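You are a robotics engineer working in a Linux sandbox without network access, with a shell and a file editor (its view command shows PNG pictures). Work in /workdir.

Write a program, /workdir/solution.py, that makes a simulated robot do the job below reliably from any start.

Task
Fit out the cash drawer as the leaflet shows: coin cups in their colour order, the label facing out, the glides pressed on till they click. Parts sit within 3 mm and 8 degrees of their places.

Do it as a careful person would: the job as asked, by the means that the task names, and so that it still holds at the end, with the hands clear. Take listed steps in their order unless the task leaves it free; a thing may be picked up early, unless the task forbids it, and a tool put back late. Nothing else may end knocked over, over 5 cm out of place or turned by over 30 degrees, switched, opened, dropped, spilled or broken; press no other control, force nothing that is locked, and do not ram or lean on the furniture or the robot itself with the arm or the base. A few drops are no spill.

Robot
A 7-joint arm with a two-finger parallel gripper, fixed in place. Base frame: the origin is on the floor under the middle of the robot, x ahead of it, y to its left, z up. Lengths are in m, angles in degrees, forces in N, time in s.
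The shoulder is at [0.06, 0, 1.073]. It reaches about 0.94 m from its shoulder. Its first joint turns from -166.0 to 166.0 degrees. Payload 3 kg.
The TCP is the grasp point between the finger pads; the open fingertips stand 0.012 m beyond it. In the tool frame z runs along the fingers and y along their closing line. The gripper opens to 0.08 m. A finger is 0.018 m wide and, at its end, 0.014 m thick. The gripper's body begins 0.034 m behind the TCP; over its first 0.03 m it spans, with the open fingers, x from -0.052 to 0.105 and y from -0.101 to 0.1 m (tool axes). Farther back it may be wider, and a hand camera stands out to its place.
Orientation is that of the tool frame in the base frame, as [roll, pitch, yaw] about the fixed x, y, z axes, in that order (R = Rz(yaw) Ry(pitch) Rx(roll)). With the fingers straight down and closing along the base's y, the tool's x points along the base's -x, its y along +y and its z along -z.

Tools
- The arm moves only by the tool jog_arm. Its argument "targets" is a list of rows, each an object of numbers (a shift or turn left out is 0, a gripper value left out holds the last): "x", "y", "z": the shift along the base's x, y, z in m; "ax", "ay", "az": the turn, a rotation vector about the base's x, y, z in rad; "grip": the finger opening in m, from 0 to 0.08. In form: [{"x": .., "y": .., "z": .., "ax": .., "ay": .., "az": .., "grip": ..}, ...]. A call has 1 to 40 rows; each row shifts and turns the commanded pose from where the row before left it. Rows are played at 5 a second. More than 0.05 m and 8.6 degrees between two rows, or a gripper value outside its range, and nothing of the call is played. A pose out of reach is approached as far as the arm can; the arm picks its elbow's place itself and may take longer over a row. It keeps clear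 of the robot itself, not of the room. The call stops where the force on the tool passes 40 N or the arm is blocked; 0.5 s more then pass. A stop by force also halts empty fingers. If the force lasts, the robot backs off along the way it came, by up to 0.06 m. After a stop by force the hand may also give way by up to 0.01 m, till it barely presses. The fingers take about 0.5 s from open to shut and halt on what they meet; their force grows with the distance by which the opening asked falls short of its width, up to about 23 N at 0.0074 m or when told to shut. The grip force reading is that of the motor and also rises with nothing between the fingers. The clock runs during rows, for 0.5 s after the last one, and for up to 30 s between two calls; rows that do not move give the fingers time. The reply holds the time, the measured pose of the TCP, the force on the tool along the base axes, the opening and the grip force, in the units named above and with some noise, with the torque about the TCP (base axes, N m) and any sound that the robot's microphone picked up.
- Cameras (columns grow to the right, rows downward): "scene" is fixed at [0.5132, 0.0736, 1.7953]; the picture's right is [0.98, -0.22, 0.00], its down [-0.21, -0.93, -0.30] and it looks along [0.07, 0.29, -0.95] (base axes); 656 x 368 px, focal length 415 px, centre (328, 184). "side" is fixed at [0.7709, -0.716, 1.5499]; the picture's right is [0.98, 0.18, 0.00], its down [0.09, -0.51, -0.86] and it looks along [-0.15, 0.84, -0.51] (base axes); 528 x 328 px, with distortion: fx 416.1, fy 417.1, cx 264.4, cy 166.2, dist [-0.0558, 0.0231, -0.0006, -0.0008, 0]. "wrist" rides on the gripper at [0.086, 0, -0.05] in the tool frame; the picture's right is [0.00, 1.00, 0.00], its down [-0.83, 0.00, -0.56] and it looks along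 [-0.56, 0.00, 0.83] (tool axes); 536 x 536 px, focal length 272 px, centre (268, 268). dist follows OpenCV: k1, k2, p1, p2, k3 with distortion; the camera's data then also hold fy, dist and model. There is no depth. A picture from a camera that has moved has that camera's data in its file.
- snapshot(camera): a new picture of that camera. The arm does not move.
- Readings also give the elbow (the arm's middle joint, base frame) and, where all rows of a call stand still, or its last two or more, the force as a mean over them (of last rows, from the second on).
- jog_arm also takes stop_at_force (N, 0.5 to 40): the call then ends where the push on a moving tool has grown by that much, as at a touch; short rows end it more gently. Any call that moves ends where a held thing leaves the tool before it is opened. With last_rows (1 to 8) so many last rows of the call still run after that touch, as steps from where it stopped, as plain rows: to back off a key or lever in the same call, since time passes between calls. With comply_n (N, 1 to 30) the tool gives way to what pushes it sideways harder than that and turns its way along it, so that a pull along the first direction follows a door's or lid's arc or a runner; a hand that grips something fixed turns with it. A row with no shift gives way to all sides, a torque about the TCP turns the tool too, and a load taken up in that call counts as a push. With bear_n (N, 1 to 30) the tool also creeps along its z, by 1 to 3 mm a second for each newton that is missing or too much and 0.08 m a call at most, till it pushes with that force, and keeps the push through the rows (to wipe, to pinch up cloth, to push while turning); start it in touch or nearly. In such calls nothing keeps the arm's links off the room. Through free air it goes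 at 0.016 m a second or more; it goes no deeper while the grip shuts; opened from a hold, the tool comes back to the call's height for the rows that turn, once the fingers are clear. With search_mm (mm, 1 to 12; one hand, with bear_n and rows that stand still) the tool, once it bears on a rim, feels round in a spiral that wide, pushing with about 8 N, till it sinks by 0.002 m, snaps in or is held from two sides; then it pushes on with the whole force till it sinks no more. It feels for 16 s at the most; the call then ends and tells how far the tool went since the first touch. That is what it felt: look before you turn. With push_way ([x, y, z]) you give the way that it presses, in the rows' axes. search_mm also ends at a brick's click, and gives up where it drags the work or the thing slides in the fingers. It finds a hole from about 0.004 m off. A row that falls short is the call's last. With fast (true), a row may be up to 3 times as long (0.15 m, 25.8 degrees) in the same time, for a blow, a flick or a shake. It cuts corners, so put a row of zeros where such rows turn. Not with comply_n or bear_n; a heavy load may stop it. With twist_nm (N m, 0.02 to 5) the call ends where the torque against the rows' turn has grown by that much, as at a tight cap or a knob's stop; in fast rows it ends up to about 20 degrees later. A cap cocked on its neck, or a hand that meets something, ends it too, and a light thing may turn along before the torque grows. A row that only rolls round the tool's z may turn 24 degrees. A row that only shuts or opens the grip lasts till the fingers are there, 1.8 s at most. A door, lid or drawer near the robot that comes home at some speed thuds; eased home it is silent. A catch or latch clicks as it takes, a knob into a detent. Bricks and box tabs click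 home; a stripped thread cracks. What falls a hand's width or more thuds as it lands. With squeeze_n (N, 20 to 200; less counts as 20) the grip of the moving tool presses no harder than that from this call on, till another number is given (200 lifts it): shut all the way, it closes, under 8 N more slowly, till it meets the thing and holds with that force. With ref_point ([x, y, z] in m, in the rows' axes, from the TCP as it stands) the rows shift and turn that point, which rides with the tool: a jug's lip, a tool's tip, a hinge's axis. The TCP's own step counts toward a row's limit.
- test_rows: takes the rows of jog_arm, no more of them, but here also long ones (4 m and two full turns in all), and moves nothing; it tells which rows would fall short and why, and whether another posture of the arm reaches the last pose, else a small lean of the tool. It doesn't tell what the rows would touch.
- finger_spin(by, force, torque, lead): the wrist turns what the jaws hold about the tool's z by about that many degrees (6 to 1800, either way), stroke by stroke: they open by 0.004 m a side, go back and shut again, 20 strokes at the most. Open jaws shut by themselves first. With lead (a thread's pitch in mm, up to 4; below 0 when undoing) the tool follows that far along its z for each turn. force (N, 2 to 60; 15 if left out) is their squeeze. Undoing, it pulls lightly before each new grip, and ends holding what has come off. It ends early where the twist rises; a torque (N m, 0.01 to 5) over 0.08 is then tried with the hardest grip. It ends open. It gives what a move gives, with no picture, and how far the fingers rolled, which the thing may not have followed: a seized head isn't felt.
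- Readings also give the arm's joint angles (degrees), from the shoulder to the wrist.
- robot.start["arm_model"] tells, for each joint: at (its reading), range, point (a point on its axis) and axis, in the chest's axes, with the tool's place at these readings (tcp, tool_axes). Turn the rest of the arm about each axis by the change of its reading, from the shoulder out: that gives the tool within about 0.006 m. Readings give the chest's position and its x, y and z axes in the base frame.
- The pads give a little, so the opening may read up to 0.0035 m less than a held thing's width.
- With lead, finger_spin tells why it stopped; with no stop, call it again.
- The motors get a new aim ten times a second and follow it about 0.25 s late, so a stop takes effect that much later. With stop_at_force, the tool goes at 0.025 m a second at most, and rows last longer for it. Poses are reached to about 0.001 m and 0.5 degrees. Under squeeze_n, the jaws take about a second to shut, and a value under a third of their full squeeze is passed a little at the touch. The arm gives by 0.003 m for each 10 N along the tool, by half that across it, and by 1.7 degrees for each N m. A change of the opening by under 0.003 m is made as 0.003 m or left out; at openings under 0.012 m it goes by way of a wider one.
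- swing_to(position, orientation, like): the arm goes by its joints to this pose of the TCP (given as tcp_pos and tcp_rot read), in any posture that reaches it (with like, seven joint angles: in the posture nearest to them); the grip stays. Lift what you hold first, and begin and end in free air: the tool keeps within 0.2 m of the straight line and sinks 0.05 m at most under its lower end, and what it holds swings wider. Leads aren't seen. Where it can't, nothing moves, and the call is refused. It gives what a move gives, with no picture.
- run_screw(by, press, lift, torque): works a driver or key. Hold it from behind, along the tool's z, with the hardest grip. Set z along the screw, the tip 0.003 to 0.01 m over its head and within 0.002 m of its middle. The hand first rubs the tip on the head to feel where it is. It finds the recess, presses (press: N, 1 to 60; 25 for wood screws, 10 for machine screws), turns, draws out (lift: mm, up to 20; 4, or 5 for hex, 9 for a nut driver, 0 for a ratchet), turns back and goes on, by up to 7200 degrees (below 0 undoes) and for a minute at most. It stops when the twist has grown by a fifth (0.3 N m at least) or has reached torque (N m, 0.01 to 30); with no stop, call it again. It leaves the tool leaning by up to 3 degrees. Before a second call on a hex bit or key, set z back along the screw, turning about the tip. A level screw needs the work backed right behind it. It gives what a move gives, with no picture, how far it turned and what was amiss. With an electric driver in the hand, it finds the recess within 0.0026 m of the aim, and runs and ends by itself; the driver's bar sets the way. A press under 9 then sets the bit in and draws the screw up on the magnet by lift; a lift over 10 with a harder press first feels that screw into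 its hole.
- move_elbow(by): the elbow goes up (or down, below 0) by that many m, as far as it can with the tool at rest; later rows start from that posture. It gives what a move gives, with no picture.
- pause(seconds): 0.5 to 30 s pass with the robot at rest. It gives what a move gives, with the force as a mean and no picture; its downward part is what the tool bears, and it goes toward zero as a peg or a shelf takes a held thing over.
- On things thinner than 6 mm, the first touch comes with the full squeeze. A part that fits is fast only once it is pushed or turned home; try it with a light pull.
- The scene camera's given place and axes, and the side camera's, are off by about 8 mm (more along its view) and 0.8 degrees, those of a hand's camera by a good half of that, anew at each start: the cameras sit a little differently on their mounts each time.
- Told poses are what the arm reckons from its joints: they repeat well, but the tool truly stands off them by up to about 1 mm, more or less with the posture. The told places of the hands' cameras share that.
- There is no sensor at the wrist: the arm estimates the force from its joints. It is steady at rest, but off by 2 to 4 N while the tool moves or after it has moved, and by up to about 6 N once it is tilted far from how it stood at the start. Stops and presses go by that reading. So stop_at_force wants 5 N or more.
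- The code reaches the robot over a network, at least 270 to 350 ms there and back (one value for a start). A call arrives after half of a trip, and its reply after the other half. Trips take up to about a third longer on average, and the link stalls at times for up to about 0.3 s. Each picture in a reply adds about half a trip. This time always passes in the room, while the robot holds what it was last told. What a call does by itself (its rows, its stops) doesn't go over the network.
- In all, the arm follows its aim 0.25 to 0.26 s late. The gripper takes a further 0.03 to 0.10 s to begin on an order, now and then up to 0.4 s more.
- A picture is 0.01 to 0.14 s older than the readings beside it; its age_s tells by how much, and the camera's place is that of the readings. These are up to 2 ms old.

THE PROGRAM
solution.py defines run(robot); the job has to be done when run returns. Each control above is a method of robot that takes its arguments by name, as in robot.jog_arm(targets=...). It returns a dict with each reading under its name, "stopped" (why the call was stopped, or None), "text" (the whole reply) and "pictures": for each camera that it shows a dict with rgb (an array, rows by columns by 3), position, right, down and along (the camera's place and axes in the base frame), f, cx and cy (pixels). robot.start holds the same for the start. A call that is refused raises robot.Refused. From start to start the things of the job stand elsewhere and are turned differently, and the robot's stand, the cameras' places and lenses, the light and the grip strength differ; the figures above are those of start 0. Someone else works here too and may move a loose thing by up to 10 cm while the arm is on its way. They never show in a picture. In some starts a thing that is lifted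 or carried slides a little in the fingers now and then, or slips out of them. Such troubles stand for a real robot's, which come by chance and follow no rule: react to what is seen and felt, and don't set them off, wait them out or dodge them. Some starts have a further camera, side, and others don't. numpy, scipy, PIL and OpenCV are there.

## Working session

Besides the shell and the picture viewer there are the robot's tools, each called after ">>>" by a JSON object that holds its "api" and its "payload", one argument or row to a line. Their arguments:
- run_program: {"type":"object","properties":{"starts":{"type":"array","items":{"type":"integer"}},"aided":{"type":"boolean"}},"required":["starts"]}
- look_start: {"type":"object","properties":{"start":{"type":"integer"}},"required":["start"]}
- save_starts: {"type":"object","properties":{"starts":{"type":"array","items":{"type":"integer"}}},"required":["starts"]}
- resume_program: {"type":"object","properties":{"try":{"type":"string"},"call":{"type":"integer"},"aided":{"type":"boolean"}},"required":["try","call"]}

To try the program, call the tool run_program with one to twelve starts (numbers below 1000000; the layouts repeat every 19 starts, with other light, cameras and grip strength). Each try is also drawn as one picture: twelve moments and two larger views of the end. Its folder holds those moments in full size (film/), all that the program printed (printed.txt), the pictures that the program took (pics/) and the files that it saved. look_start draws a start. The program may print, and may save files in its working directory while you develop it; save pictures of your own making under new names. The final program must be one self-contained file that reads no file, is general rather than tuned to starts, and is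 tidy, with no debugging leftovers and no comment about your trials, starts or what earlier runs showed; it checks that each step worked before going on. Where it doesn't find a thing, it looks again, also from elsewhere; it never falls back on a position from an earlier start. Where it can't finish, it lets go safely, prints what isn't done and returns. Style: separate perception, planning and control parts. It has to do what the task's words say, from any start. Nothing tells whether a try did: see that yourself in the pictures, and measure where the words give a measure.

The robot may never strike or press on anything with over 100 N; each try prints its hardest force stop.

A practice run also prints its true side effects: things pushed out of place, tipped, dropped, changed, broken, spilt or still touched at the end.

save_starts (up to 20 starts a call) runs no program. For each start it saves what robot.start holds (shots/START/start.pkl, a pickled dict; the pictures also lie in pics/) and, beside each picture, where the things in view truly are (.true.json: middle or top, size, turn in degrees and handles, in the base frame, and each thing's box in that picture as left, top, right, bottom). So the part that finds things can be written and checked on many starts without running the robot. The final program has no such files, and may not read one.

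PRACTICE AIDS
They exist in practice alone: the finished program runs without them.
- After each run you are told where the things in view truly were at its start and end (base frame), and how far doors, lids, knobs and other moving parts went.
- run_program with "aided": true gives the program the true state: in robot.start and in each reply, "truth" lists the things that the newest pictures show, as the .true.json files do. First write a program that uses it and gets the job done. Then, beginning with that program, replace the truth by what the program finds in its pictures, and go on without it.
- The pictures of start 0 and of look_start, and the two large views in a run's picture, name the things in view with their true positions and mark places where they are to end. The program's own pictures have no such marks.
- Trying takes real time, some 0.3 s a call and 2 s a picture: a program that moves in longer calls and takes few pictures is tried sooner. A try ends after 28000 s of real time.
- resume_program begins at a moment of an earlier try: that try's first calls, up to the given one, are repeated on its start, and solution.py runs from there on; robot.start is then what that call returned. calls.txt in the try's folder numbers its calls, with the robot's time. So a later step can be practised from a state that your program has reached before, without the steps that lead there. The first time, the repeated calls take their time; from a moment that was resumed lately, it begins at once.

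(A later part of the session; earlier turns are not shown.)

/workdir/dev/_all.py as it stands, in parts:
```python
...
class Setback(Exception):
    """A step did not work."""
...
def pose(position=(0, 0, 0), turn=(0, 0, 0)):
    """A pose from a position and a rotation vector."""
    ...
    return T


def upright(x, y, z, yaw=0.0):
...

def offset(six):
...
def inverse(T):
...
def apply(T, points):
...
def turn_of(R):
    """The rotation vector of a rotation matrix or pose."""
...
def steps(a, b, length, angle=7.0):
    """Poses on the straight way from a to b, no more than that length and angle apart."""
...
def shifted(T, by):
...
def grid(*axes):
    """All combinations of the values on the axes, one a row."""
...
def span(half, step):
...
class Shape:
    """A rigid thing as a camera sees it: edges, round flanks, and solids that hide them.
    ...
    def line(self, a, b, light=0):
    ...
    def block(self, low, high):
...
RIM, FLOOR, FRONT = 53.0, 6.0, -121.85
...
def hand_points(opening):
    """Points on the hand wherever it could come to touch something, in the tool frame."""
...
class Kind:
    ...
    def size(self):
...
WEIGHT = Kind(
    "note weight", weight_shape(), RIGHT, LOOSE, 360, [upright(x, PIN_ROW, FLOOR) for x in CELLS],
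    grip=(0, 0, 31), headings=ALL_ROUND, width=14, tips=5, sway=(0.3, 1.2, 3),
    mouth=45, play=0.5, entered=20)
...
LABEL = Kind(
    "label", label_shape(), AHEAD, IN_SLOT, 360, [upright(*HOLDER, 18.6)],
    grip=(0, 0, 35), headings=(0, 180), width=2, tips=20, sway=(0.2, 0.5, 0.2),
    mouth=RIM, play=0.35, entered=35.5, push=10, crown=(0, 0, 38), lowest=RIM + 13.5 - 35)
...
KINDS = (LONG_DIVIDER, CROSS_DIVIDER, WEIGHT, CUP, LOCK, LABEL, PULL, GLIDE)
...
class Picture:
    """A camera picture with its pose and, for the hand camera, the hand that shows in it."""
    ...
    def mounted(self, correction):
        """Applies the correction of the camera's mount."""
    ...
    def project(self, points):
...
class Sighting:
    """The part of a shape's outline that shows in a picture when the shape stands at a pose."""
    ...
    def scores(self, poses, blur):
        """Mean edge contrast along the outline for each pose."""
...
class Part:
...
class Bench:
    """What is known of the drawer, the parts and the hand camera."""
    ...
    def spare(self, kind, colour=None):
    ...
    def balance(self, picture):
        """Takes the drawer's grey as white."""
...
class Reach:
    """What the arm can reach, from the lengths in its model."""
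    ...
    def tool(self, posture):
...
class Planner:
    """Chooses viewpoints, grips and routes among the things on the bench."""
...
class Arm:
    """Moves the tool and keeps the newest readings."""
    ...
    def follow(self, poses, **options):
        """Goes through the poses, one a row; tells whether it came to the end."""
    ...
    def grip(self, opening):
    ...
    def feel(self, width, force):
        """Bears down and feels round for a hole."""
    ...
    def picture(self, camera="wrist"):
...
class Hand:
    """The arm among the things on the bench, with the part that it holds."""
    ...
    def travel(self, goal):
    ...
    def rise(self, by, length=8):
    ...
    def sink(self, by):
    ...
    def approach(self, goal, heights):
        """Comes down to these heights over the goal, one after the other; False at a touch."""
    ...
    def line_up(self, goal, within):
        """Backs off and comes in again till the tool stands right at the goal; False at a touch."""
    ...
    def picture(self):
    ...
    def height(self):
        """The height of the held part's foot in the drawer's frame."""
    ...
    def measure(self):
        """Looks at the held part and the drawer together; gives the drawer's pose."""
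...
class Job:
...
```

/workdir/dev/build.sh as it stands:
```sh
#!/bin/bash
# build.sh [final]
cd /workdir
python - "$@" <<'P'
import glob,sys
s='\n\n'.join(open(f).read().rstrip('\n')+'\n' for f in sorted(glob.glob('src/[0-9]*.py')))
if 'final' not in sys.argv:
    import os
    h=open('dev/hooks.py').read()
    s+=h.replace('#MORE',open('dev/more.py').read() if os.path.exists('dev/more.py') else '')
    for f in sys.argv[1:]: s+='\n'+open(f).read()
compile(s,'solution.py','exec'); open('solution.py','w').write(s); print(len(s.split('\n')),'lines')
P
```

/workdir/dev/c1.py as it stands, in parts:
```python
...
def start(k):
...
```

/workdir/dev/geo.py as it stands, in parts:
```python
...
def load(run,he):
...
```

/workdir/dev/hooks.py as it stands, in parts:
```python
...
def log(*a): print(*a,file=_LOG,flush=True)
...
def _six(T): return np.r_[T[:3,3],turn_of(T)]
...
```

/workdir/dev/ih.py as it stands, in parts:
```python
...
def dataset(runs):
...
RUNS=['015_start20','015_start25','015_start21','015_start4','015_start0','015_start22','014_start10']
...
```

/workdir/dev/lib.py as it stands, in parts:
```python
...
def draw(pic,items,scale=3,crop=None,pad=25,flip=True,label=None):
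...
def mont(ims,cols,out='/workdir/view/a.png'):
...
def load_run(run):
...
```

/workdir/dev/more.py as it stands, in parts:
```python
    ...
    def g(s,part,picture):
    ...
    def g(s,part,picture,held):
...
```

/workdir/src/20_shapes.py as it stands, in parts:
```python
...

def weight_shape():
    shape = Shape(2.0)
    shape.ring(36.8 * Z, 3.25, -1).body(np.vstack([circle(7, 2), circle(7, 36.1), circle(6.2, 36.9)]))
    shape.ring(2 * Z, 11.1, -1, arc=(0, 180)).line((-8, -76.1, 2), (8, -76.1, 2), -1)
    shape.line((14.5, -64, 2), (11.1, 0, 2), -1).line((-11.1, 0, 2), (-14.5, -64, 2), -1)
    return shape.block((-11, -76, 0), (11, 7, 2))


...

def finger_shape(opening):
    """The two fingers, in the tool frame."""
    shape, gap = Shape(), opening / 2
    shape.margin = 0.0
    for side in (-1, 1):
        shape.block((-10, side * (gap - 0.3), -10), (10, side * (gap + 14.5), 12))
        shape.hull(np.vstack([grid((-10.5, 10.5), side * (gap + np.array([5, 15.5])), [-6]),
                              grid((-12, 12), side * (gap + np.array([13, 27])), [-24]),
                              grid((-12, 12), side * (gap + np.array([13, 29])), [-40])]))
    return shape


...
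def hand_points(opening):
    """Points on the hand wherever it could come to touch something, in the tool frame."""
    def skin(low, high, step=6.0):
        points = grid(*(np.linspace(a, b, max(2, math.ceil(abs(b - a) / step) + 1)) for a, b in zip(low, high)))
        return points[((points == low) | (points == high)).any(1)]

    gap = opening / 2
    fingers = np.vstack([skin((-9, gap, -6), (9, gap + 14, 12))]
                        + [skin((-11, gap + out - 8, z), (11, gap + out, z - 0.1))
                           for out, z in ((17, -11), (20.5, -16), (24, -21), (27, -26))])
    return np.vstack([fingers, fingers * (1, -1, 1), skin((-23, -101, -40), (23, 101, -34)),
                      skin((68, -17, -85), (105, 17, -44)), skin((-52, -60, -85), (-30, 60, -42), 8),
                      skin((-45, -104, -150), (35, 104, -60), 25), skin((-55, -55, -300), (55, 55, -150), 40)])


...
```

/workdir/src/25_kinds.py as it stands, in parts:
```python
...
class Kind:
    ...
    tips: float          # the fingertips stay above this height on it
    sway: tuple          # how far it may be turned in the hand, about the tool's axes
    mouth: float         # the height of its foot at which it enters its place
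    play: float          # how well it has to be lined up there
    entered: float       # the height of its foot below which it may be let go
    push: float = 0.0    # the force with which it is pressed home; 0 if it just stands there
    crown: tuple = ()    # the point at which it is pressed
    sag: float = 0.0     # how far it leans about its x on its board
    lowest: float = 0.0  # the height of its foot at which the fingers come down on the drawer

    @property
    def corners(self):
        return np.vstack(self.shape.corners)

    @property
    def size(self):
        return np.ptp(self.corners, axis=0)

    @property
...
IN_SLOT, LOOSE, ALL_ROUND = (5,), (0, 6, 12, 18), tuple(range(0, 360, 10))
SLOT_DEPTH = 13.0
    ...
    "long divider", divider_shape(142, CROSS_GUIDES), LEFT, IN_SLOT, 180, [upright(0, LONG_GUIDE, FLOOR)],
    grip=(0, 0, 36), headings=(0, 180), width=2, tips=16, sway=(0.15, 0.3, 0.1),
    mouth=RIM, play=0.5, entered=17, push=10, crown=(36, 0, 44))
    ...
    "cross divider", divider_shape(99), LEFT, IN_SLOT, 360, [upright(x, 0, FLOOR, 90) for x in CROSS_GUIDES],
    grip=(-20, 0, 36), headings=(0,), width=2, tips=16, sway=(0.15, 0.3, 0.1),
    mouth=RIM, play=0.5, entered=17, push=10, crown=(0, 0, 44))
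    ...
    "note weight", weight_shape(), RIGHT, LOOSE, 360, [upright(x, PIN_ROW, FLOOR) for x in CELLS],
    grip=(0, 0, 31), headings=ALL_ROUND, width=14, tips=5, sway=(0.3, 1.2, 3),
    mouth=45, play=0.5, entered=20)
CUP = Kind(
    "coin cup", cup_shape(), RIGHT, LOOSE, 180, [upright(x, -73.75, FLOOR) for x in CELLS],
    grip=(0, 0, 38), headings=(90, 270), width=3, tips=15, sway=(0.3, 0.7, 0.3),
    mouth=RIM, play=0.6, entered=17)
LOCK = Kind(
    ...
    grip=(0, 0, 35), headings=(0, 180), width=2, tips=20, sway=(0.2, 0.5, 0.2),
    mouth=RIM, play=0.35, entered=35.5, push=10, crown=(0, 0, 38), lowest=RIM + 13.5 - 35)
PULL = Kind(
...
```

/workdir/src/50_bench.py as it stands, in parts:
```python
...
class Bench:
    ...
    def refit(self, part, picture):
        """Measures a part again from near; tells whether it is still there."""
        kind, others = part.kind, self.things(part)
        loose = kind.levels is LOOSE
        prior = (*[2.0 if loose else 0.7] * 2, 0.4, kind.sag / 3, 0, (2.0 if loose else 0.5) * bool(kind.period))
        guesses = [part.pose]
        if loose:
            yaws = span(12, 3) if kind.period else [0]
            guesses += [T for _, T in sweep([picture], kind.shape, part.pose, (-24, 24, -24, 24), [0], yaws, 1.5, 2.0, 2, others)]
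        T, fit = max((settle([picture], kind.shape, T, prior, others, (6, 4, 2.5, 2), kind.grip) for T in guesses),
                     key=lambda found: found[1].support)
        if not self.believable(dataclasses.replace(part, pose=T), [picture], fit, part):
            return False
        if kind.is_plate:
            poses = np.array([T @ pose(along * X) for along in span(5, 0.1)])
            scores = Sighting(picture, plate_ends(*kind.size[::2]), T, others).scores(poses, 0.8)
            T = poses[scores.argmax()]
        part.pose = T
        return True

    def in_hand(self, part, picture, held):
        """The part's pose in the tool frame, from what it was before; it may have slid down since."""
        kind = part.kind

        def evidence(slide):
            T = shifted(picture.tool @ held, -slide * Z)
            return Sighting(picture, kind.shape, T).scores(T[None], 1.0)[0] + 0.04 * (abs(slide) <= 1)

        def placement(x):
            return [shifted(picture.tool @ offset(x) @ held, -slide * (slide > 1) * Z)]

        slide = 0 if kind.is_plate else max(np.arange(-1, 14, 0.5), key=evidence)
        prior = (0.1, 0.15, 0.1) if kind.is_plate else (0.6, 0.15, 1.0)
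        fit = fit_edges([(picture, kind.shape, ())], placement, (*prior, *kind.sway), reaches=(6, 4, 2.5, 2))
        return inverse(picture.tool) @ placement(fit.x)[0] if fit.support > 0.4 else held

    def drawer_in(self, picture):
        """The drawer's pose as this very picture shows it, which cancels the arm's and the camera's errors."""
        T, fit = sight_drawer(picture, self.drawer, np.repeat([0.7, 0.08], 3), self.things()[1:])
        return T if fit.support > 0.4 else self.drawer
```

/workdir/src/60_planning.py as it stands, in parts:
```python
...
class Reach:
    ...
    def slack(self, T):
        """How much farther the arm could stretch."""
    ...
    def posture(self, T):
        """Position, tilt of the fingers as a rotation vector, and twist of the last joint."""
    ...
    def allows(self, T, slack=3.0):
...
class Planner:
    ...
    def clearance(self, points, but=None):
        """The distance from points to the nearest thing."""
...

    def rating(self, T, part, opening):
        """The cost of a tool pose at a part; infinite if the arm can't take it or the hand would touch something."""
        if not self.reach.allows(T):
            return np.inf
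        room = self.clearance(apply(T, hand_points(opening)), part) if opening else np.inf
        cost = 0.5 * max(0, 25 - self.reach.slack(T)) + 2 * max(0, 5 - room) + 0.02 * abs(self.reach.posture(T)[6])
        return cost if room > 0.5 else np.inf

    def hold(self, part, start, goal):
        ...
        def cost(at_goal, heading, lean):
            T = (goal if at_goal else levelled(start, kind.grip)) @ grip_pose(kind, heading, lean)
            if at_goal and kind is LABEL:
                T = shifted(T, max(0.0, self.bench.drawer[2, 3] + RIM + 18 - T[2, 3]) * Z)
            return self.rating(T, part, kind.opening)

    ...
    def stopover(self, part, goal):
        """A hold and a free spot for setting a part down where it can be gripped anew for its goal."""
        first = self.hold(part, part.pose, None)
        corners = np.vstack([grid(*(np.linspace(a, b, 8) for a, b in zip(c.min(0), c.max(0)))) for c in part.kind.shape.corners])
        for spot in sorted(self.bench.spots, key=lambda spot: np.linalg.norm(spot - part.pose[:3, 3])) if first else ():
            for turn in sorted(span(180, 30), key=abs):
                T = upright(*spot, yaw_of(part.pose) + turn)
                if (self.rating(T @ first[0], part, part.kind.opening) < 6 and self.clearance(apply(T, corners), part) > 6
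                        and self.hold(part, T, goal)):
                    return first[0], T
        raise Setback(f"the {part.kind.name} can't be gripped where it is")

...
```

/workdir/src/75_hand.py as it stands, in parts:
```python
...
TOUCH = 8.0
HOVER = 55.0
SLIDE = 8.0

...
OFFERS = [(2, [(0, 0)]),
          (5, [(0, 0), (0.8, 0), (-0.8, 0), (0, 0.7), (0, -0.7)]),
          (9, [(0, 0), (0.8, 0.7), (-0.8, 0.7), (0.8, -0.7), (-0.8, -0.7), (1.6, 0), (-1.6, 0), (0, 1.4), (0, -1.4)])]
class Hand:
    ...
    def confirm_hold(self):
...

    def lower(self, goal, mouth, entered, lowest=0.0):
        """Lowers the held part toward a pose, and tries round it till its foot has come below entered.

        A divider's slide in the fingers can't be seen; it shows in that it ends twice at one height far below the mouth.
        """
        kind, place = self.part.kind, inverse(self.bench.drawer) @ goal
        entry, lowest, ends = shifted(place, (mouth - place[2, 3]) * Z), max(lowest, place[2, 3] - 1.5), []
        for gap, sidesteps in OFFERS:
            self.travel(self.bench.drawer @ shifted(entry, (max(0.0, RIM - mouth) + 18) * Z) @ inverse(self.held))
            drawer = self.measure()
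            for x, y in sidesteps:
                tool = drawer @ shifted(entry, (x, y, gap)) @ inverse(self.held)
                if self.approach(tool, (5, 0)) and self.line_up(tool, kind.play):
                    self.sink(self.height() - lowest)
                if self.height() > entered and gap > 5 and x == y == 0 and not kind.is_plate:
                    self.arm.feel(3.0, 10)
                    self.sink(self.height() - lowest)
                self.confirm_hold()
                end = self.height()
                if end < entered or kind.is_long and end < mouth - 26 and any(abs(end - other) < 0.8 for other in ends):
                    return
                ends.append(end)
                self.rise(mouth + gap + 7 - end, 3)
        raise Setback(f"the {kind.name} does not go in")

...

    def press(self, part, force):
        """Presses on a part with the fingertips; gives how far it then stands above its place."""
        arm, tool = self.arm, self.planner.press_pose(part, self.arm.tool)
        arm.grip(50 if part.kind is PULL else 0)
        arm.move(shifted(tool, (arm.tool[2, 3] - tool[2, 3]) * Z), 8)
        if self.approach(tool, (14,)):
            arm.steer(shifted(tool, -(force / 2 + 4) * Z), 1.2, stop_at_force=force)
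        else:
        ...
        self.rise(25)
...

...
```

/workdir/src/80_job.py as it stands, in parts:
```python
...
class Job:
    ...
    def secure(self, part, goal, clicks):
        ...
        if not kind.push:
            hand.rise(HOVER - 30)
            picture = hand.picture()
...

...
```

View /workdir/view/a.png

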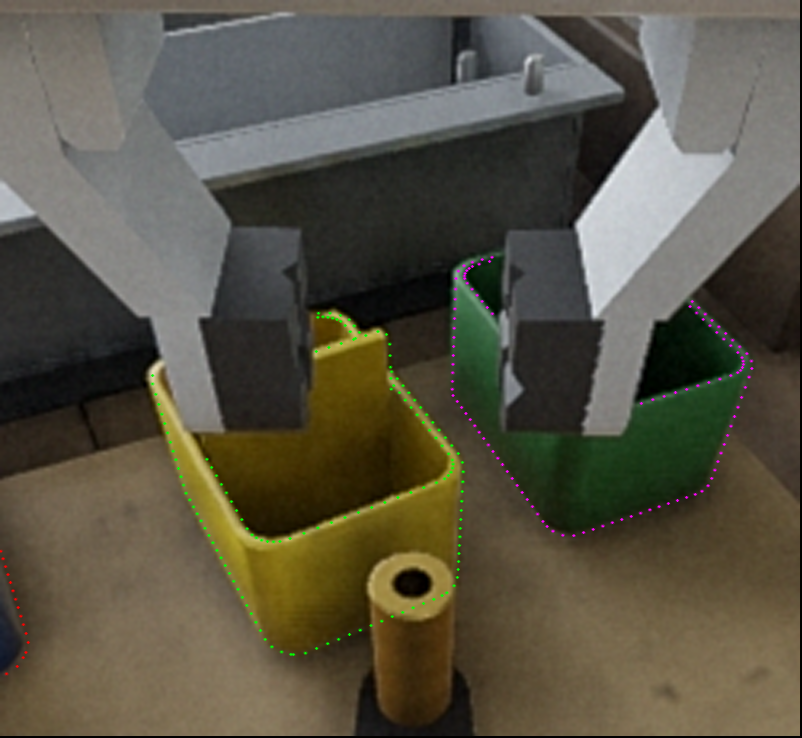

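```bash
cd /workdir && cat > dev/restore.py <<'E'

def _restore(robot,runname,shot,hold=None):
    R=_pk.load(open(f'/workdir/runs/{runname}/data.pkl','rb')); d=R['shots'][shot]
    robot.start['arm_model']=R['start']['arm_model']; robot.start.setdefault('pictures',{})
    job=Job.__new__(Job); job.arm,job.reach=Arm(robot),Reach(R['start']); job.cameras=['scene','wrist']
    job.bench=b=Bench(Picture(d,d['tool'],d['opening'])); job.planner=Planner(job.reach,b); job.hand=Hand(job.arm,job.planner); _ST['job']=job
    b.mount,b.drawer=R['mount'],R['drawer']; K={k.name:k for k in KINDS}; job.order=('yellow','red','green','blue')
    w=[s for s in R['shots'] if s['camera']=='wrist'][2]; b.balance(Picture(w,w['tool'],w['opening']).mounted(b.mount))
    b.parts=[Part(K[n],T,None,f) for n,T,f in d['parts']]
    if hold:
        n,T=[o for o in d['overlay'] if o[0]==hold][0]
        part=min(b.spare(K[n]),key=lambda p:np.linalg.norm(p.pose[:3,3]-T[:3,3])); part.home=part.pose
        job.hand.part,job.hand.held=part,inverse(d['tool'])@T
    return job
E
cat > dev/x_label.py <<'E'
def _run(robot):
    job=_restore(robot,'017_start11',62,'label'); hand,arm=job.hand,job.arm; place=LABEL.places[0]
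    PATH=[(55,1.5,-0.8,-5),(48,1.5,0.5,-5),(43.3,1.5,0.5,-5),(43.3,-0.8,0.5,-5),(39.5,-0.7,0.5,-4),(36,0,0,0)]
    for ex,ey in [(0,0),(.5,0),(-.5,0),(1,0),(-1,0),(0,.6),(0,-.6),(.7,.6),(-.7,-.6),(.7,-.6),(-.7,.6),(0,0),(1.5,0),(-1.5,0),(0,-1.1),(0,1.1)]:
        hand.travel(job.bench.drawer@shifted(place,(71-place[2,3])*Z)@inverse(hand.held))
        drawer=hand.measure()
        poses=[drawer@place@pose((x+ex,y+ey,h-place[2,3]),(0,t,0))@inverse(hand.held) for h,x,y,t in PATH]
        ok=hand.approach(poses[0],(5,0)) and hand.line_up(poses[0],0.5)
        ok2=arm.follow([T for a,b in zip([arm.tool]+poses[1:],poses[1:]) for T in steps(a,b,1.0,1.5)],stop_at_force=12)
        h1=hand.height(); hand.sink(hand.height()-31.5)
        log('RES',ex,ey,ok,ok2,round(h1,1),round(hand.height(),1),_six(inverse(drawer@place)@arm.tool@hand.held),arm.force)
        hand.rise(60-hand.height(),3)
E
dev/build.sh dev/restore.py dev/x_label.py
```

```text
1676 lines
```

>>> {"api": "resume_program", "payload": {
  "try": "017_start11",
  "call": 464,
  "aided": true
}}

```text
start 11: the program ran to its end; ended at 1273 s after 138 calls; force stops 0; side effects: cd label is still touched; picture: runs/018_start11/film.png
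truly, at the start (base frame, m): long divider middle [0.235, 0.62, 0.767], turned 45.0 degrees; cross divider middle [0.319, 0.534, 0.767], turned 45.0 degrees; cross divider middle [0.291, 0.562, 0.767], turned 45.0 degrees; cross divider middle [0.262, 0.59, 0.767], turned 45.0 degrees; yellow coin cup middle [0.668, 0.239, 0.775], turned -41.0 degrees; note weight middle [0.626, 0.064, 0.77], turned 176.0 degrees; red coin cup middle [0.518, 0.136, 0.775], turned 99.0 degrees; note weight middle [0.705, 0.118, 0.77], turned 34.0 degrees; green coin cup middle [0.713, 0.291, 0.775], turned -45.0 degrees; note weight middle [0.744, 0.186, 0.77], turned 49.0 degrees; blue coin cup middle [0.593, 0.189, 0.775], turned -42.0 degrees; note weight middle [0.78, 0.225, 0.77], turned 42.0 degrees; drawer lock middle [0.446, 0.205, 0.767], turned -45.0 degrees; drawer pull middle [0.366, 0.28, 0.759], turned -45.0 degrees; cash label middle [0.292, 0.363, 0.764], turned -45.0 degrees; drawer glide middle [0.186, 0.475, 0.764], turned -109.0 degrees
truly, at the end (base frame, m): long divider middle [0.474, 0.39, 0.768], turned -45.0 degrees; cross divider middle [0.457, 0.474, 0.768], turned 45.0 degrees; cross divider middle [0.508, 0.423, 0.768], turned 45.0 degrees; cross divider middle [0.558, 0.371, 0.768], turned 45.0 degrees; yellow coin cup middle [0.38, 0.448, 0.769], turned -45.0 degrees; note weight middle [0.468, 0.536, 0.764], turned -45.0 degrees; red coin cup middle [0.43, 0.396, 0.769], turned 135.0 degrees; note weight middle [0.519, 0.485, 0.764], turned -46.0 degrees; green coin cup middle [0.482, 0.346, 0.769], turned -45.0 degrees; note weight middle [0.57, 0.434, 0.764], turned -45.0 degrees; blue coin cup middle [0.532, 0.295, 0.769], turned -45.0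 degrees; note weight middle [0.62, 0.383, 0.764], turned -45.0 degrees; drawer lock middle [0.49, 0.279, 0.785], turned -45.0 degrees; drawer pull middle [0.366, 0.28, 0.759], turned -45.0 degrees; cash label middle [0.355, 0.401, 0.819], turned -45.0 degrees; drawer glide middle [0.186, 0.475, 0.764], turned -109.0 degrees
```

```bash
cd /workdir; d=$(ls -d runs/018*); echo $d; grep "RES\|Error\|in_hand" $d/log.txt | cut -c1-130
```

```text
runs/018_start11
  in_hand [ 0.02  0.14 -0.   -0.04 -0.02  0.01] [(np.float64(0.92), 56)] est-true [-0.27  0.41 -1.06] tilt 0
RES 0 0 True True 36.9 31.3 [ 0.24 -0.35 12.74  0.26 -0.19  0.16] [0.7 1.6 2.3]
  in_hand [ 0.02 -0.19  0.   -0.04 -0.03 -0.  ] [(np.float64(0.95), 54)] est-true [-0.37 -0.05 -1.26] tilt 0
RES 0.5 0 True True 36.6 31.8 [ 0.35 -0.42 13.18  0.13  0.18  0.15] [-3.1  1.5  2. ]
  in_hand [ 0.02  0.22 -0.    0.02 -0.02  0.08] [(np.float64(0.94), 58)] est-true [-0.22  0.3  -0.46] tilt 0
RES -0.5 0 True True 36.5 31.6 [-0.39  0.29 12.66  0.03  0.27 -0.16] [1.9 1.  1.9]
  in_hand [ 0.03  0.05 -0.   -0.08 -0.04 -0.08] [(np.float64(0.87), 67)] est-true [-0.55  0.65 -0.76] tilt 0
RES 1 0 True True 36.3 31.3 [ 0.5   0.23 12.58  0.15  0.03  0.37] [-1.7  2.   1.9]
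  in_hand [ 0.01 -0.07  0.    0.01 -0.01  0.06] [(np.float64(0.81), 54)] est-true [-0.68  0.2  -1.06] tilt 0
RES -1 0 True True 36.1 31.7 [-0.55  0.39 12.87  0.07 -0.08  0.04] [-0.2  1.1 -0.4]
  in_hand [ 0.02 -0.11  0.   -0.02 -0.04 -0.02] [(np.float64(0.78), 47)] est-true [-0.41 -0.08 -0.66] tilt 0
RES 0 0.6 True True 36.7 31.7 [-0.24  0.28 13.06  0.33 -0.11  0.12] [-1.3 -0.4  0.4]
  in_hand [ 0.02 -0.09 -0.   -0.05 -0.02 -0.03] [(np.float64(0.9), 53)] est-true [-0.12  0.36 -1.06] tilt 0
RES 0 -0.6 True True 36.1 31.7 [-0.32  0.1  12.88  0.29 -0.26  0.07] [-0.6  0.4  1. ]
  in_hand [ 0.02  0.06 -0.   -0.05 -0.03 -0.01] [(np.float64(0.85), 52)] est-true [-0.36  0.54 -0.46] tilt 0
RES 0.7 0.6 True False 55.1 55.1 [ 2.28  0.38 36.3  -0.19 -4.97  0.04] [0.9 0.8 0.3]
  in_hand [ 0.02  0.15 -0.   -0.02 -0.03  0.05] [(np.float64(0.82), 63)] est-true [-0.4   0.96 -1.16] tilt 0
RES -0.7 -0.6 True True 37.0 31.3 [-0.34 -0.25 12.56  0.34 -0.1  -0.06] [-0.3 -0.1  0.7]
  in_hand [ 0.02  0.08  0.   -0.   -0.02  0.09] [(np.float64(0.95), 73)] est-true [-0.26  0.12 -1.36] tilt 0
RES 0.7 -0.6 True True 36.4 32.0 [ 0.88 -0.39 13.16  0.21 -0.12 -0.1 ] [-0.5  0.4  0.1]
  in_hand [ 0.01 -0.3   0.   -0.02 -0.02 -0.03] [(np.float64(0.93), 55)] est-true [-0.79  0.06 -0.56] tilt 0
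RES -0.7 0.6 True True 36.7 31.5 [ 0.19  0.16 12.79 -0.29 -0.36  0.2 ] [-3.  -1.9  1.8]
  in_hand [ 0.02 -0.21  0.   -0.04 -0.03 -0.07] [(np.float64(0.87), 48)] est-true [-0.44  0.82 -0.86] tilt 1
RES 0 0 True True 36.1 31.5 [ 0.   -0.16 12.55  0.07 -0.36 -0.  ] [ 0.3 -0.1  1.7]
  in_hand [ 0.01  0.05  0.   -0.   -0.01  0.06] [(np.float64(0.79), 44)] est-true [-0.39  0.41 -0.26] tilt 1
RES 1.5 0 True False 41.3 31.7 [-0.59  0.22 12.71 -0.03 -0.88  0.06] [ 0.9 -3.5  3.2]
  in_hand [ 0.02  0.47 -0.01 -0.01 -0.03  0.02] [(np.float64(0.83), 64)] est-true [-0.7   0.15 -0.76] tilt 1
RES -1.5 0 True True 37.5 31.8 [-0.55  0.19 13.11 -0.07  0.   -0.4 ] [ 1.2 -4.1  2.6]
  in_hand [ 0.01 -0.13  0.   -0.01 -0.02  0.01] [(np.float64(1.0), 78)] est-true [-0.42  0.77 -1.36] tilt 0
RES 0 -1.1 True True 36.3 31.6 [-0.62 -0.81 13.06  0.14 -0.23  0.04] [-0.4  0.1  1.6]
  in_hand [ 0.02  0.01 -0.   -0.05 -0.03 -0.03] [(np.float64(0.97), 76)] est-true [-0.63  0.57 -1.06] tilt 0
RES 0 1.1 True False 54.6 41.1 [ 1.31  0.19 22.42  0.11 -4.96  0.23] [0.  1.8 1.8]
```

```bash
cd /workdir/dev && cat > ih4.py <<'E'
from ih import *
runs=RUNS+['017_start%d'%i for i in (1,2,3,5,6,11)]
def ends(length,height,light):
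    s=Shape(0.25)
    for side in (-1,1):
        s.line((side*length/2,-.6,height),(side*length/2,.6,height),side*light).line((side*length/2,-.6,0),(side*length/2,.6,0))
    return s.block((-length/2,-1,0),(length/2,1,height))
ims=[]
for run in runs:
  n=0
  for run,i,k,p,held,last,R in dataset([run]):
    if k is not LABEL or n>=1: continue
    n+=1
    T0=p.tool@held; out=[]; g=np.arange(-13,13.1,.25)
    for sh in (ends(50,38,0),ends(50,38,1),LABEL.shape):
        sc=np.array([Sighting(p,sh,shifted(T0,-b*Z)).scores(shifted(T0,-b*Z)[None],0.8)[0] for b in g]); j=sc.argmax(); far=abs(g-g[j])>1.5
        out.append((float(g[j]),round(float(sc[j]),2),round(float(sc[far].max()),2)))
    print(run,i,out)
    c=p.project(apply(T0,[(0,0,20)]))[0].astype(int); ims.append(draw(p,[(ends(50,38,0),T0)],scale=3,crop=(c[0]-20,250,c[0]+20,470),label=run[4:]))
mont(ims,13)
E
python ih4.py
```

```text
015_start20 49 [(-5.0, 0.51, 0.15), (-5.0, 0.51, 0.1), (6.75, 0.53, 0.52)]
015_start25 55 [(-5.75, 0.34, 0.11), (-5.75, 0.34, 0.11), (0.25, 0.57, 0.55)]
015_start21 51 [(0.25, 0.66, 0.25), (0.25, 0.49, 0.24), (6.25, 0.68, 0.67)]
015_start4 61 [(1.0, 0.64, 0.25), (1.0, 0.64, 0.2), (0.25, 0.71, 0.67)]
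015_start0 55 [(0.25, 0.64, 0.17), (0.25, 0.64, 0.13), (-1.75, 0.7, 0.67)]
015_start22 58 [(-0.75, 0.69, 0.32), (-0.75, 0.69, 0.32), (-0.75, 0.75, 0.73)]
014_start10 41 [(-2.0, 0.44, 0.26), (-2.0, 0.44, 0.23), (0.0, 0.66, 0.66)]
017_start1 52 [(-0.25, 0.73, 0.25), (-0.25, 0.73, 0.1), (0.75, 0.68, 0.67)]
017_start2 52 [(0.25, 0.62, 0.27), (0.25, 0.42, 0.27), (-0.5, 0.7, 0.66)]
017_start3 49 [(-1.25, 0.54, 0.24), (-1.25, 0.54, 0.24), (-0.5, 0.58, 0.54)]
017_start5 49 [(-0.5, 0.7, 0.16), (-0.5, 0.7, 0.12), (6.25, 0.73, 0.72)]
017_start6 51 [(-0.25, 0.59, 0.14), (-0.25, 0.59, 0.12), (0.5, 0.7, 0.68)]
017_start11 62 [(0.0, 0.52, 0.26), (0.0, 0.52, 0.26), (-0.5, 0.63, 0.61)]
```

View /workdir/view/a.png

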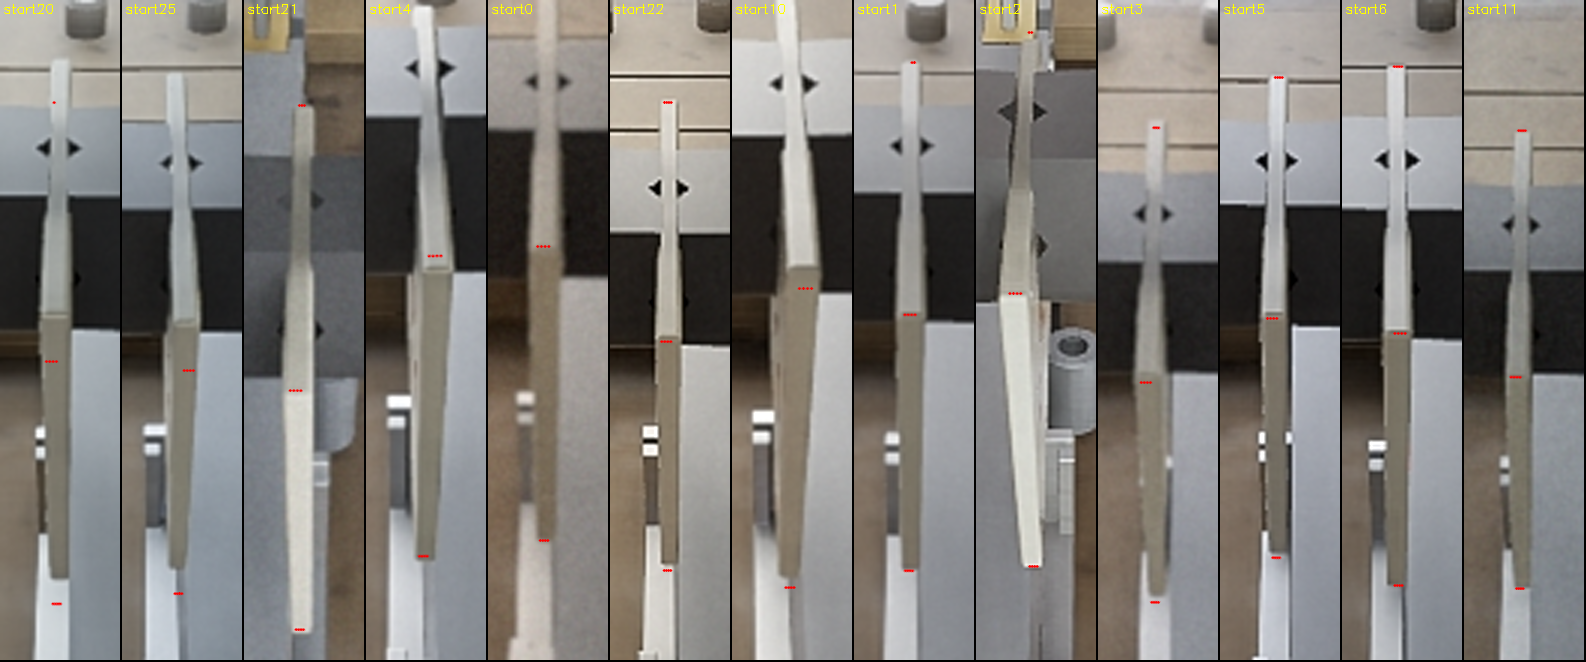

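```bash
cd /workdir && python - <<'E'
def sub(f,a,b):
    s=open(f).read(); assert a in s,(f,a); open(f,'w').write(s.replace(a,b))
sub('src/20_shapes.py','''def weight_shape():''','''def plate_corners(length, height):
    """The four corners of a plate that is seen edge-on."""
    shape = Shape(0.25)
    for x, z in grid((-length / 2, length / 2), (0, height)):
        shape.line((x, -0.6, z), (x, 0.6, z))
    return shape.block((-length / 2, -1, 0), (length / 2, 1, height))


def weight_shape():''')
sub('src/20_shapes.py',"[skin((-9, gap, -6), (9, gap + 14, 12))]","[skin((-9, gap, -6), (9, gap + 14, 12), 3)]")
s=open('src/50_bench.py').read()
old=s[s.index("    def in_hand("):s.index("    def drawer_in(")]
new='''    def in_hand(self, part, picture, held):
        """The part's pose in the tool frame, from what it was before; it may have slid down and turned since."""
        kind = part.kind
        marks = plate_corners(*kind.size[::2]) if kind.is_plate else kind.shape
        turns = span(21, 1.5) if kind is WEIGHT else np.zeros(1)
        overlap = FINGERTIP - apply(held, kind.size[2] * Z)[2]
        most = 0.0
        for slide in np.arange(-1, max(overlap, 1), 0.5):
            T = shifted(picture.tool @ held, -slide * Z)
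            poses = np.array([T @ upright(0, 0, 0, turn) for turn in turns])
            scores = Sighting(picture, marks, T).scores(poses, 1.0) + 0.04 * (slide <= 1) + 0.04 * (abs(turns) < 2)
            if scores.max() > most:
                most, guess = scores.max(), inverse(picture.tool) @ poses[scores.argmax()] if slide > 1.5 else held

        def placement(x):
            return [picture.tool @ offset(x) @ guess]

        prior = (0.1, 0.15, 0.1) if kind.is_plate else (0.6, 0.15, 1.0)
        fit = fit_edges([(picture, kind.shape, ())], placement, (*prior, *kind.sway), reaches=(6, 4, 2.5, 2))
        return offset(fit.x) @ guess if fit.support > 0.4 else held

'''
open('src/50_bench.py','w').write(s.replace(old,new))
sub('src/20_shapes.py','def finger_shape(opening):','FINGERTIP = 12.0\n\n\ndef finger_shape(opening):')
E
cd dev; cat > ih5.py <<'E'
from ih import *
R,P=load_run('017_start11'); b=Bench(P[0]); b.drawer=R['drawer']
held=inverse(P[32].tool)@P[32].d['overlay'][0][1]; ims=[]
_f=fit_edges; fits=[]
def fit_edges(*a,**k): fits.append(_f(*a,**k)); return fits[-1]
import lib; lib.fit_edges=fit_edges
for i in (33,34,35):
    h=b.in_hand(Part(WEIGHT,None),P[i],held); d=inverse(held)@h; print(i,d[:3,3],turn_of(d),fits[-1].support)
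    ims.append(draw(P[i],[(WEIGHT.shape,P[i].tool@h)],scale=1.6,crop=(150,60,390,480)))
mont(ims,3)
import collections; st=collections.defaultdict(list)
for run in ['017_start%d'%i for i in (1,2,3,5,6,11)]:
  for run,i,k,p,held,last,R in dataset([run]):
    if k.is_long: continue
    h=b.in_hand(Part(k,None),p,held); d=inverse(held)@h; st[k.name].append(np.r_[d[:3,3],turn_of(d),fits[-1].support])
    if abs(d[2,3])>1.2: print(run,i,k.name,st[k.name][-1])
for n,v in st.items(): v=np.array(v); print(n,len(v),v.mean(0),v.std(0),v[:,-1].min().round(2))
E
python ih5.py
```

```text
33 [ -0.13   2.77 -16.06] [  3.09   0.78 -19.91] 0.8913043478260869
34 [ -0.57  -2.11 -14.77] [ -2.29   0.09 -22.4 ] 0.8913043478260869
35 [  0.53  -2.9  -17.64] [ -2.35  -0.99 -22.23] 0.5602836879432624
017_start11 33 note weight [ -0.13   2.16  -3.42   2.55   0.62 -18.56   0.9 ]
note weight 31 [-0.    0.1  -0.09  0.09  0.05 -0.64  0.84] [0.18 0.48 0.62 0.51 0.17 3.28 0.09] 0.48
coin cup 24 [ 0.   -0.02  0.03 -0.   -0.   -0.06  0.83] [0.02 0.05 0.02 0.07 0.08 0.04 0.04] 0.78
lock 6 [-0.02  0.01  0.01 -0.01  0.01  0.    0.91] [0.11 0.07 0.07 0.06 0.09 0.03 0.08] 0.76
label 12 [ 0.01 -0.03 -0.   -0.02 -0.01  0.01  0.76] [0.01 0.07 0.   0.04 0.02 0.05 0.11] 0.56
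pull 6 [-0.   -0.05  0.01 -0.04  0.    0.    0.9 ] [0.06 0.16 0.05 0.11 0.03 0.09 0.04] 0.83
glide 26 [ 0.02  0.13 -0.07 -0.01 -0.02 -0.    0.93] [0.12 0.11 0.06 0.08 0.06 0.01 0.08] 0.73
```

View /workdir/view/a.png

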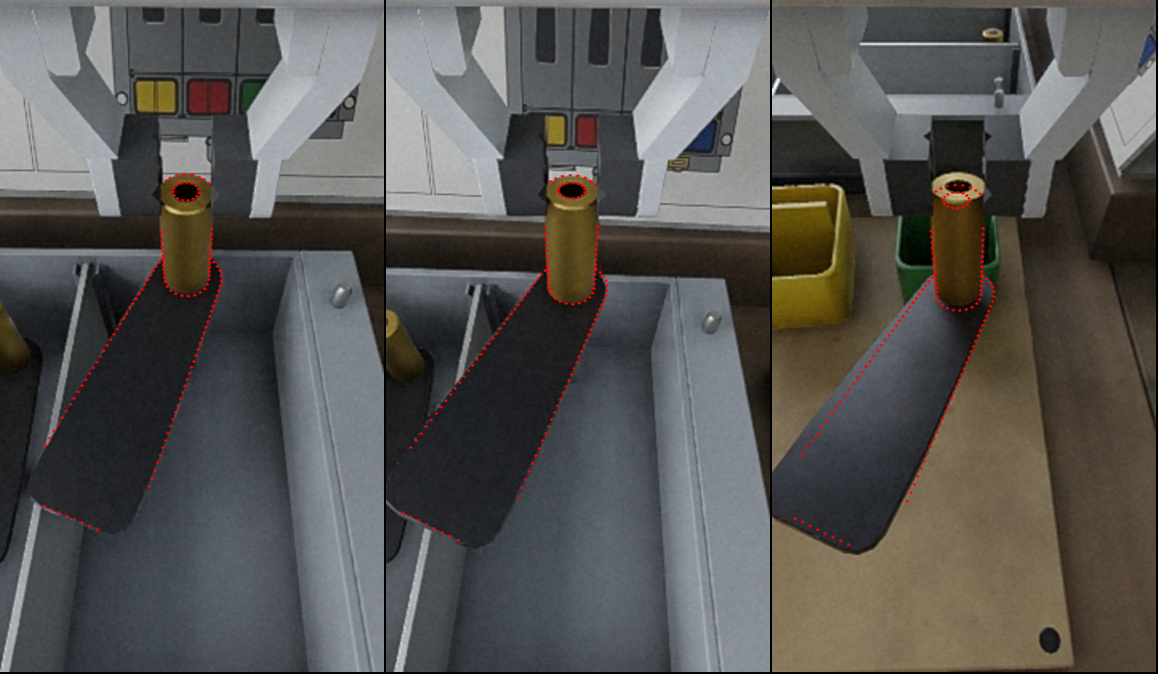

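```bash
cd /workdir && python - <<'E'
def sub(f,a,b):
    s=open(f).read(); assert a in s,(f,a); open(f,'w').write(s.replace(a,b))
k='src/25_kinds.py'
sub(k,"grip=(0, 0, 36), headings=(0, 180), width=2, tips=16","grip=(0, 0, 28), headings=(0, 180), width=2, tips=16")
sub(k,"grip=(-20, 0, 36)","grip=(-20, 0, 28)")
sub(k,"grip=(0, 0, 31), headings=ALL_ROUND","grip=(0, 0, 28), headings=ALL_ROUND")
sub(k,"mouth=45, play=0.5, entered=20","mouth=45, play=0.5, entered=28")
sub(k,"grip=(0, 0, 38), headings=(90, 270)","grip=(0, 0, 34), headings=(90, 270)")
sub(k,"mouth=RIM, play=0.6, entered=17","mouth=RIM, play=0.6, entered=26")
sub(k,"""    mouth=RIM, play=0.35, entered=35.5, push=10, crown=(0, 0, 38), lowest=RIM + 13.5 - 35)""",
"""    mouth=RIM + 2.5, play=0.45, entered=35.5, push=15, crown=(0, 0, 38), lowest=RIM + 13.5 - 35,
    lead=((1.5, -0.9, 49.5, -5), (1.5, 0.5, 46.5, -5), (1.5, 0.5, 43.3, -5), (-0.8, 0.5, 43.3, -5),
          (-0.7, 0.5, 39.5, -4), (0, 0, 36, 0)))""")
sub(k,"""come down on the drawer
""","""come down on the drawer
    lead: tuple = ()     # a way in, corner first and along the walls: x, y, height of its foot, turn about y
""")
sub('src/50_bench.py',"turns = span(21, 1.5)","turns = span(30, 1.5)")
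sub('src/50_bench.py',"yaws = span(12, 3) if kind.period else [0]","yaws = span(24, 3) if kind.period else [0]")
h='src/75_hand.py'
s=open(h).read()
old=s[s.index("    def lower(self"):s.index("    def press(self")]
new='''    def offer(self, goal, gap, lead, lowest):
        """Lines the held part up at a height over a pose, and lowers it till it touches or is down to lowest."""
        level, back = goal[2, 3] - self.bench.drawer[2, 3], inverse(self.held)
        x, y, _, turn = lead[0] if lead else (0, 0, 0, 0)
        way = [goal @ pose((x, y, z - level), (0, turn, 0)) @ back for x, y, z, turn in [(x, y, gap, turn), *lead]]
        if self.approach(way[0], (5, 0)) and self.line_up(way[0], self.part.kind.play):
            stages = zip([self.arm.tool] + way[1:], way[1:])
            self.arm.follow([T for a, b in stages for T in steps(a, b, 1.0, 1.5)], stop_at_force=1.5 * TOUCH)
            self.sink(self.height() - lowest)

    def lower(self, goal, mouth, entered, lowest=0.0, lead=()):
        """Lowers the held part toward a pose, and tries round it till its foot has come below entered.

        A divider's slide in the fingers can't be seen; it shows in that it ends twice at one height far below the mouth.
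        """
        kind, place, ends = self.part.kind, inverse(self.bench.drawer) @ goal, []
        lowest = max(lowest, place[2, 3] - 1.5)
        for gap, sidesteps in OFFERS:
            self.travel(shifted(goal, (max(RIM, mouth) + 18 - place[2, 3]) * Z) @ inverse(self.held))
            drawer = self.measure()
            for x, y in sidesteps:
                self.offer(drawer @ shifted(place, (x, y, 0)), mouth + gap, lead, lowest)
                if self.height() > entered and gap > 5 and x == y == 0 and not kind.is_plate:
                    self.arm.feel(3.0, 10)
                    self.sink(self.height() - lowest)
                self.confirm_hold()
                end = self.height()
                if end < entered or kind.is_long and end < mouth - 26 and any(abs(end - other) < 0.8 for other in ends):
                    return
                ends.append(end)
                self.rise(mouth + gap + 7 - end, 3)
        raise Setback(f"the {kind.name} does not go in")

    def insert(self, goal):
        """Puts the held part into its place in the drawer and lets go."""
        kind = self.part.kind
        self.lower(goal, kind.mouth, kind.entered, kind.lowest, kind.lead)
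        self.release(goal)

    def set_down(self, spot):
        """Stands the held part on a board, or in its slot there, and lets go."""
        level = spot[2, 3] - self.bench.drawer[2, 3]
        self.lower(spot, level + SLOT_DEPTH, level + 9)
        self.release(spot)

    def release(self, at):
        self.arm.grip(self.part.kind.opening)
        self.part.pose, self.part = at, None
        self.rise(CLEAR)

'''
open(h,'w').write(s.replace(old,new))
sub(h,"HOVER = 55.0\n","CLEAR, HOVER = 40.0, 55.0\n")
sub('src/80_job.py',"hand.rise(HOVER - 30)","hand.rise(HOVER - CLEAR)")
p='src/60_planning.py'
sub(p,'''    def rating(self, T, part, opening):
        """The cost of a tool pose at a part; infinite if the arm can't take it or the hand would touch something."""
        if not self.reach.allows(T):
            return np.inf
        room = self.clearance(apply(T, hand_points(opening)), part) if opening else np.inf
        cost = 0.5 * max(0, 25 - self.reach.slack(T)) + 2 * max(0, 5 - room) + 0.02 * abs(self.reach.posture(T)[6])
        return cost if room > 0.5 else np.inf
''','''    def rating(self, T, part, least=0.5):
        """The cost of a tool pose at a part; infinite if the arm can't take it or the hand has not the least room."""
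        if not self.reach.allows(T):
            return np.inf
        room = self.clearance(apply(T, hand_points(part.kind.opening)), part)
        cost = 0.5 * max(0, 25 - self.reach.slack(T)) + 2 * max(0, 5 - room) + 0.02 * abs(self.reach.posture(T)[6])
        return cost if room > least else np.inf
''')
sub(p,"            return self.rating(T, part, kind.opening)","            return self.rating(T, part, 0.5 if at_goal or goal is None else 2.0)")
sub(p,"self.rating(T @ first[0], part, part.kind.opening) < 6","self.rating(T @ first[0], part) < 8")
E
cat dev/f2.py; ls shots
```

```text
from lib import *
import time
def bench_of(run):
    R,P=load_run(run); W=[p for p in P if p.tool is not None]; b=Bench(W[0]); b.drawer=R['drawer']; b.mount=R['mount']; return R,P,b
if __name__=='__main__':
  for run in sys.argv[1:]:
    R,P,b=bench_of(run); P=[p for p in P if p.tool is not None][2:12]; D=b.drawer
    b.balance(P[0]); print(b.white,[read_cup_order(p,D,b.white) for p in (P[0],P[5])])
    for kind,ids in ((LONG_DIVIDER,(6,7)),(CROSS_DIVIDER,(6,7)),(GLIDE,(6,7)),(CUP,(3,4)),(WEIGHT,(3,4)),(LOCK,(0,1,9)),(LABEL,(0,1,9)),(PULL,(0,1,9))):
        b.search(kind,[P[i] for i in ids],kind.store)
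    pl=Planner(Reach(R['start']),b)
    for p in b.parts:
        L=inverse(D)@p.pose; t=time.time(); h=pl.hold(p,p.pose,D@p.kind.places[-1])
        print(p.kind.name,p.colour,L[:3,3],turn_of(L),h and (round(yaw_of(h[0])+180),round(180-tilt_of(h[0])),round(yaw_of(inverse(D)@h[1]))),'%.1fs'%(time.time()-t))
0
1
10
11
12
13
14
15
16
17
18
2
3
4
5
6
7
8
9
```

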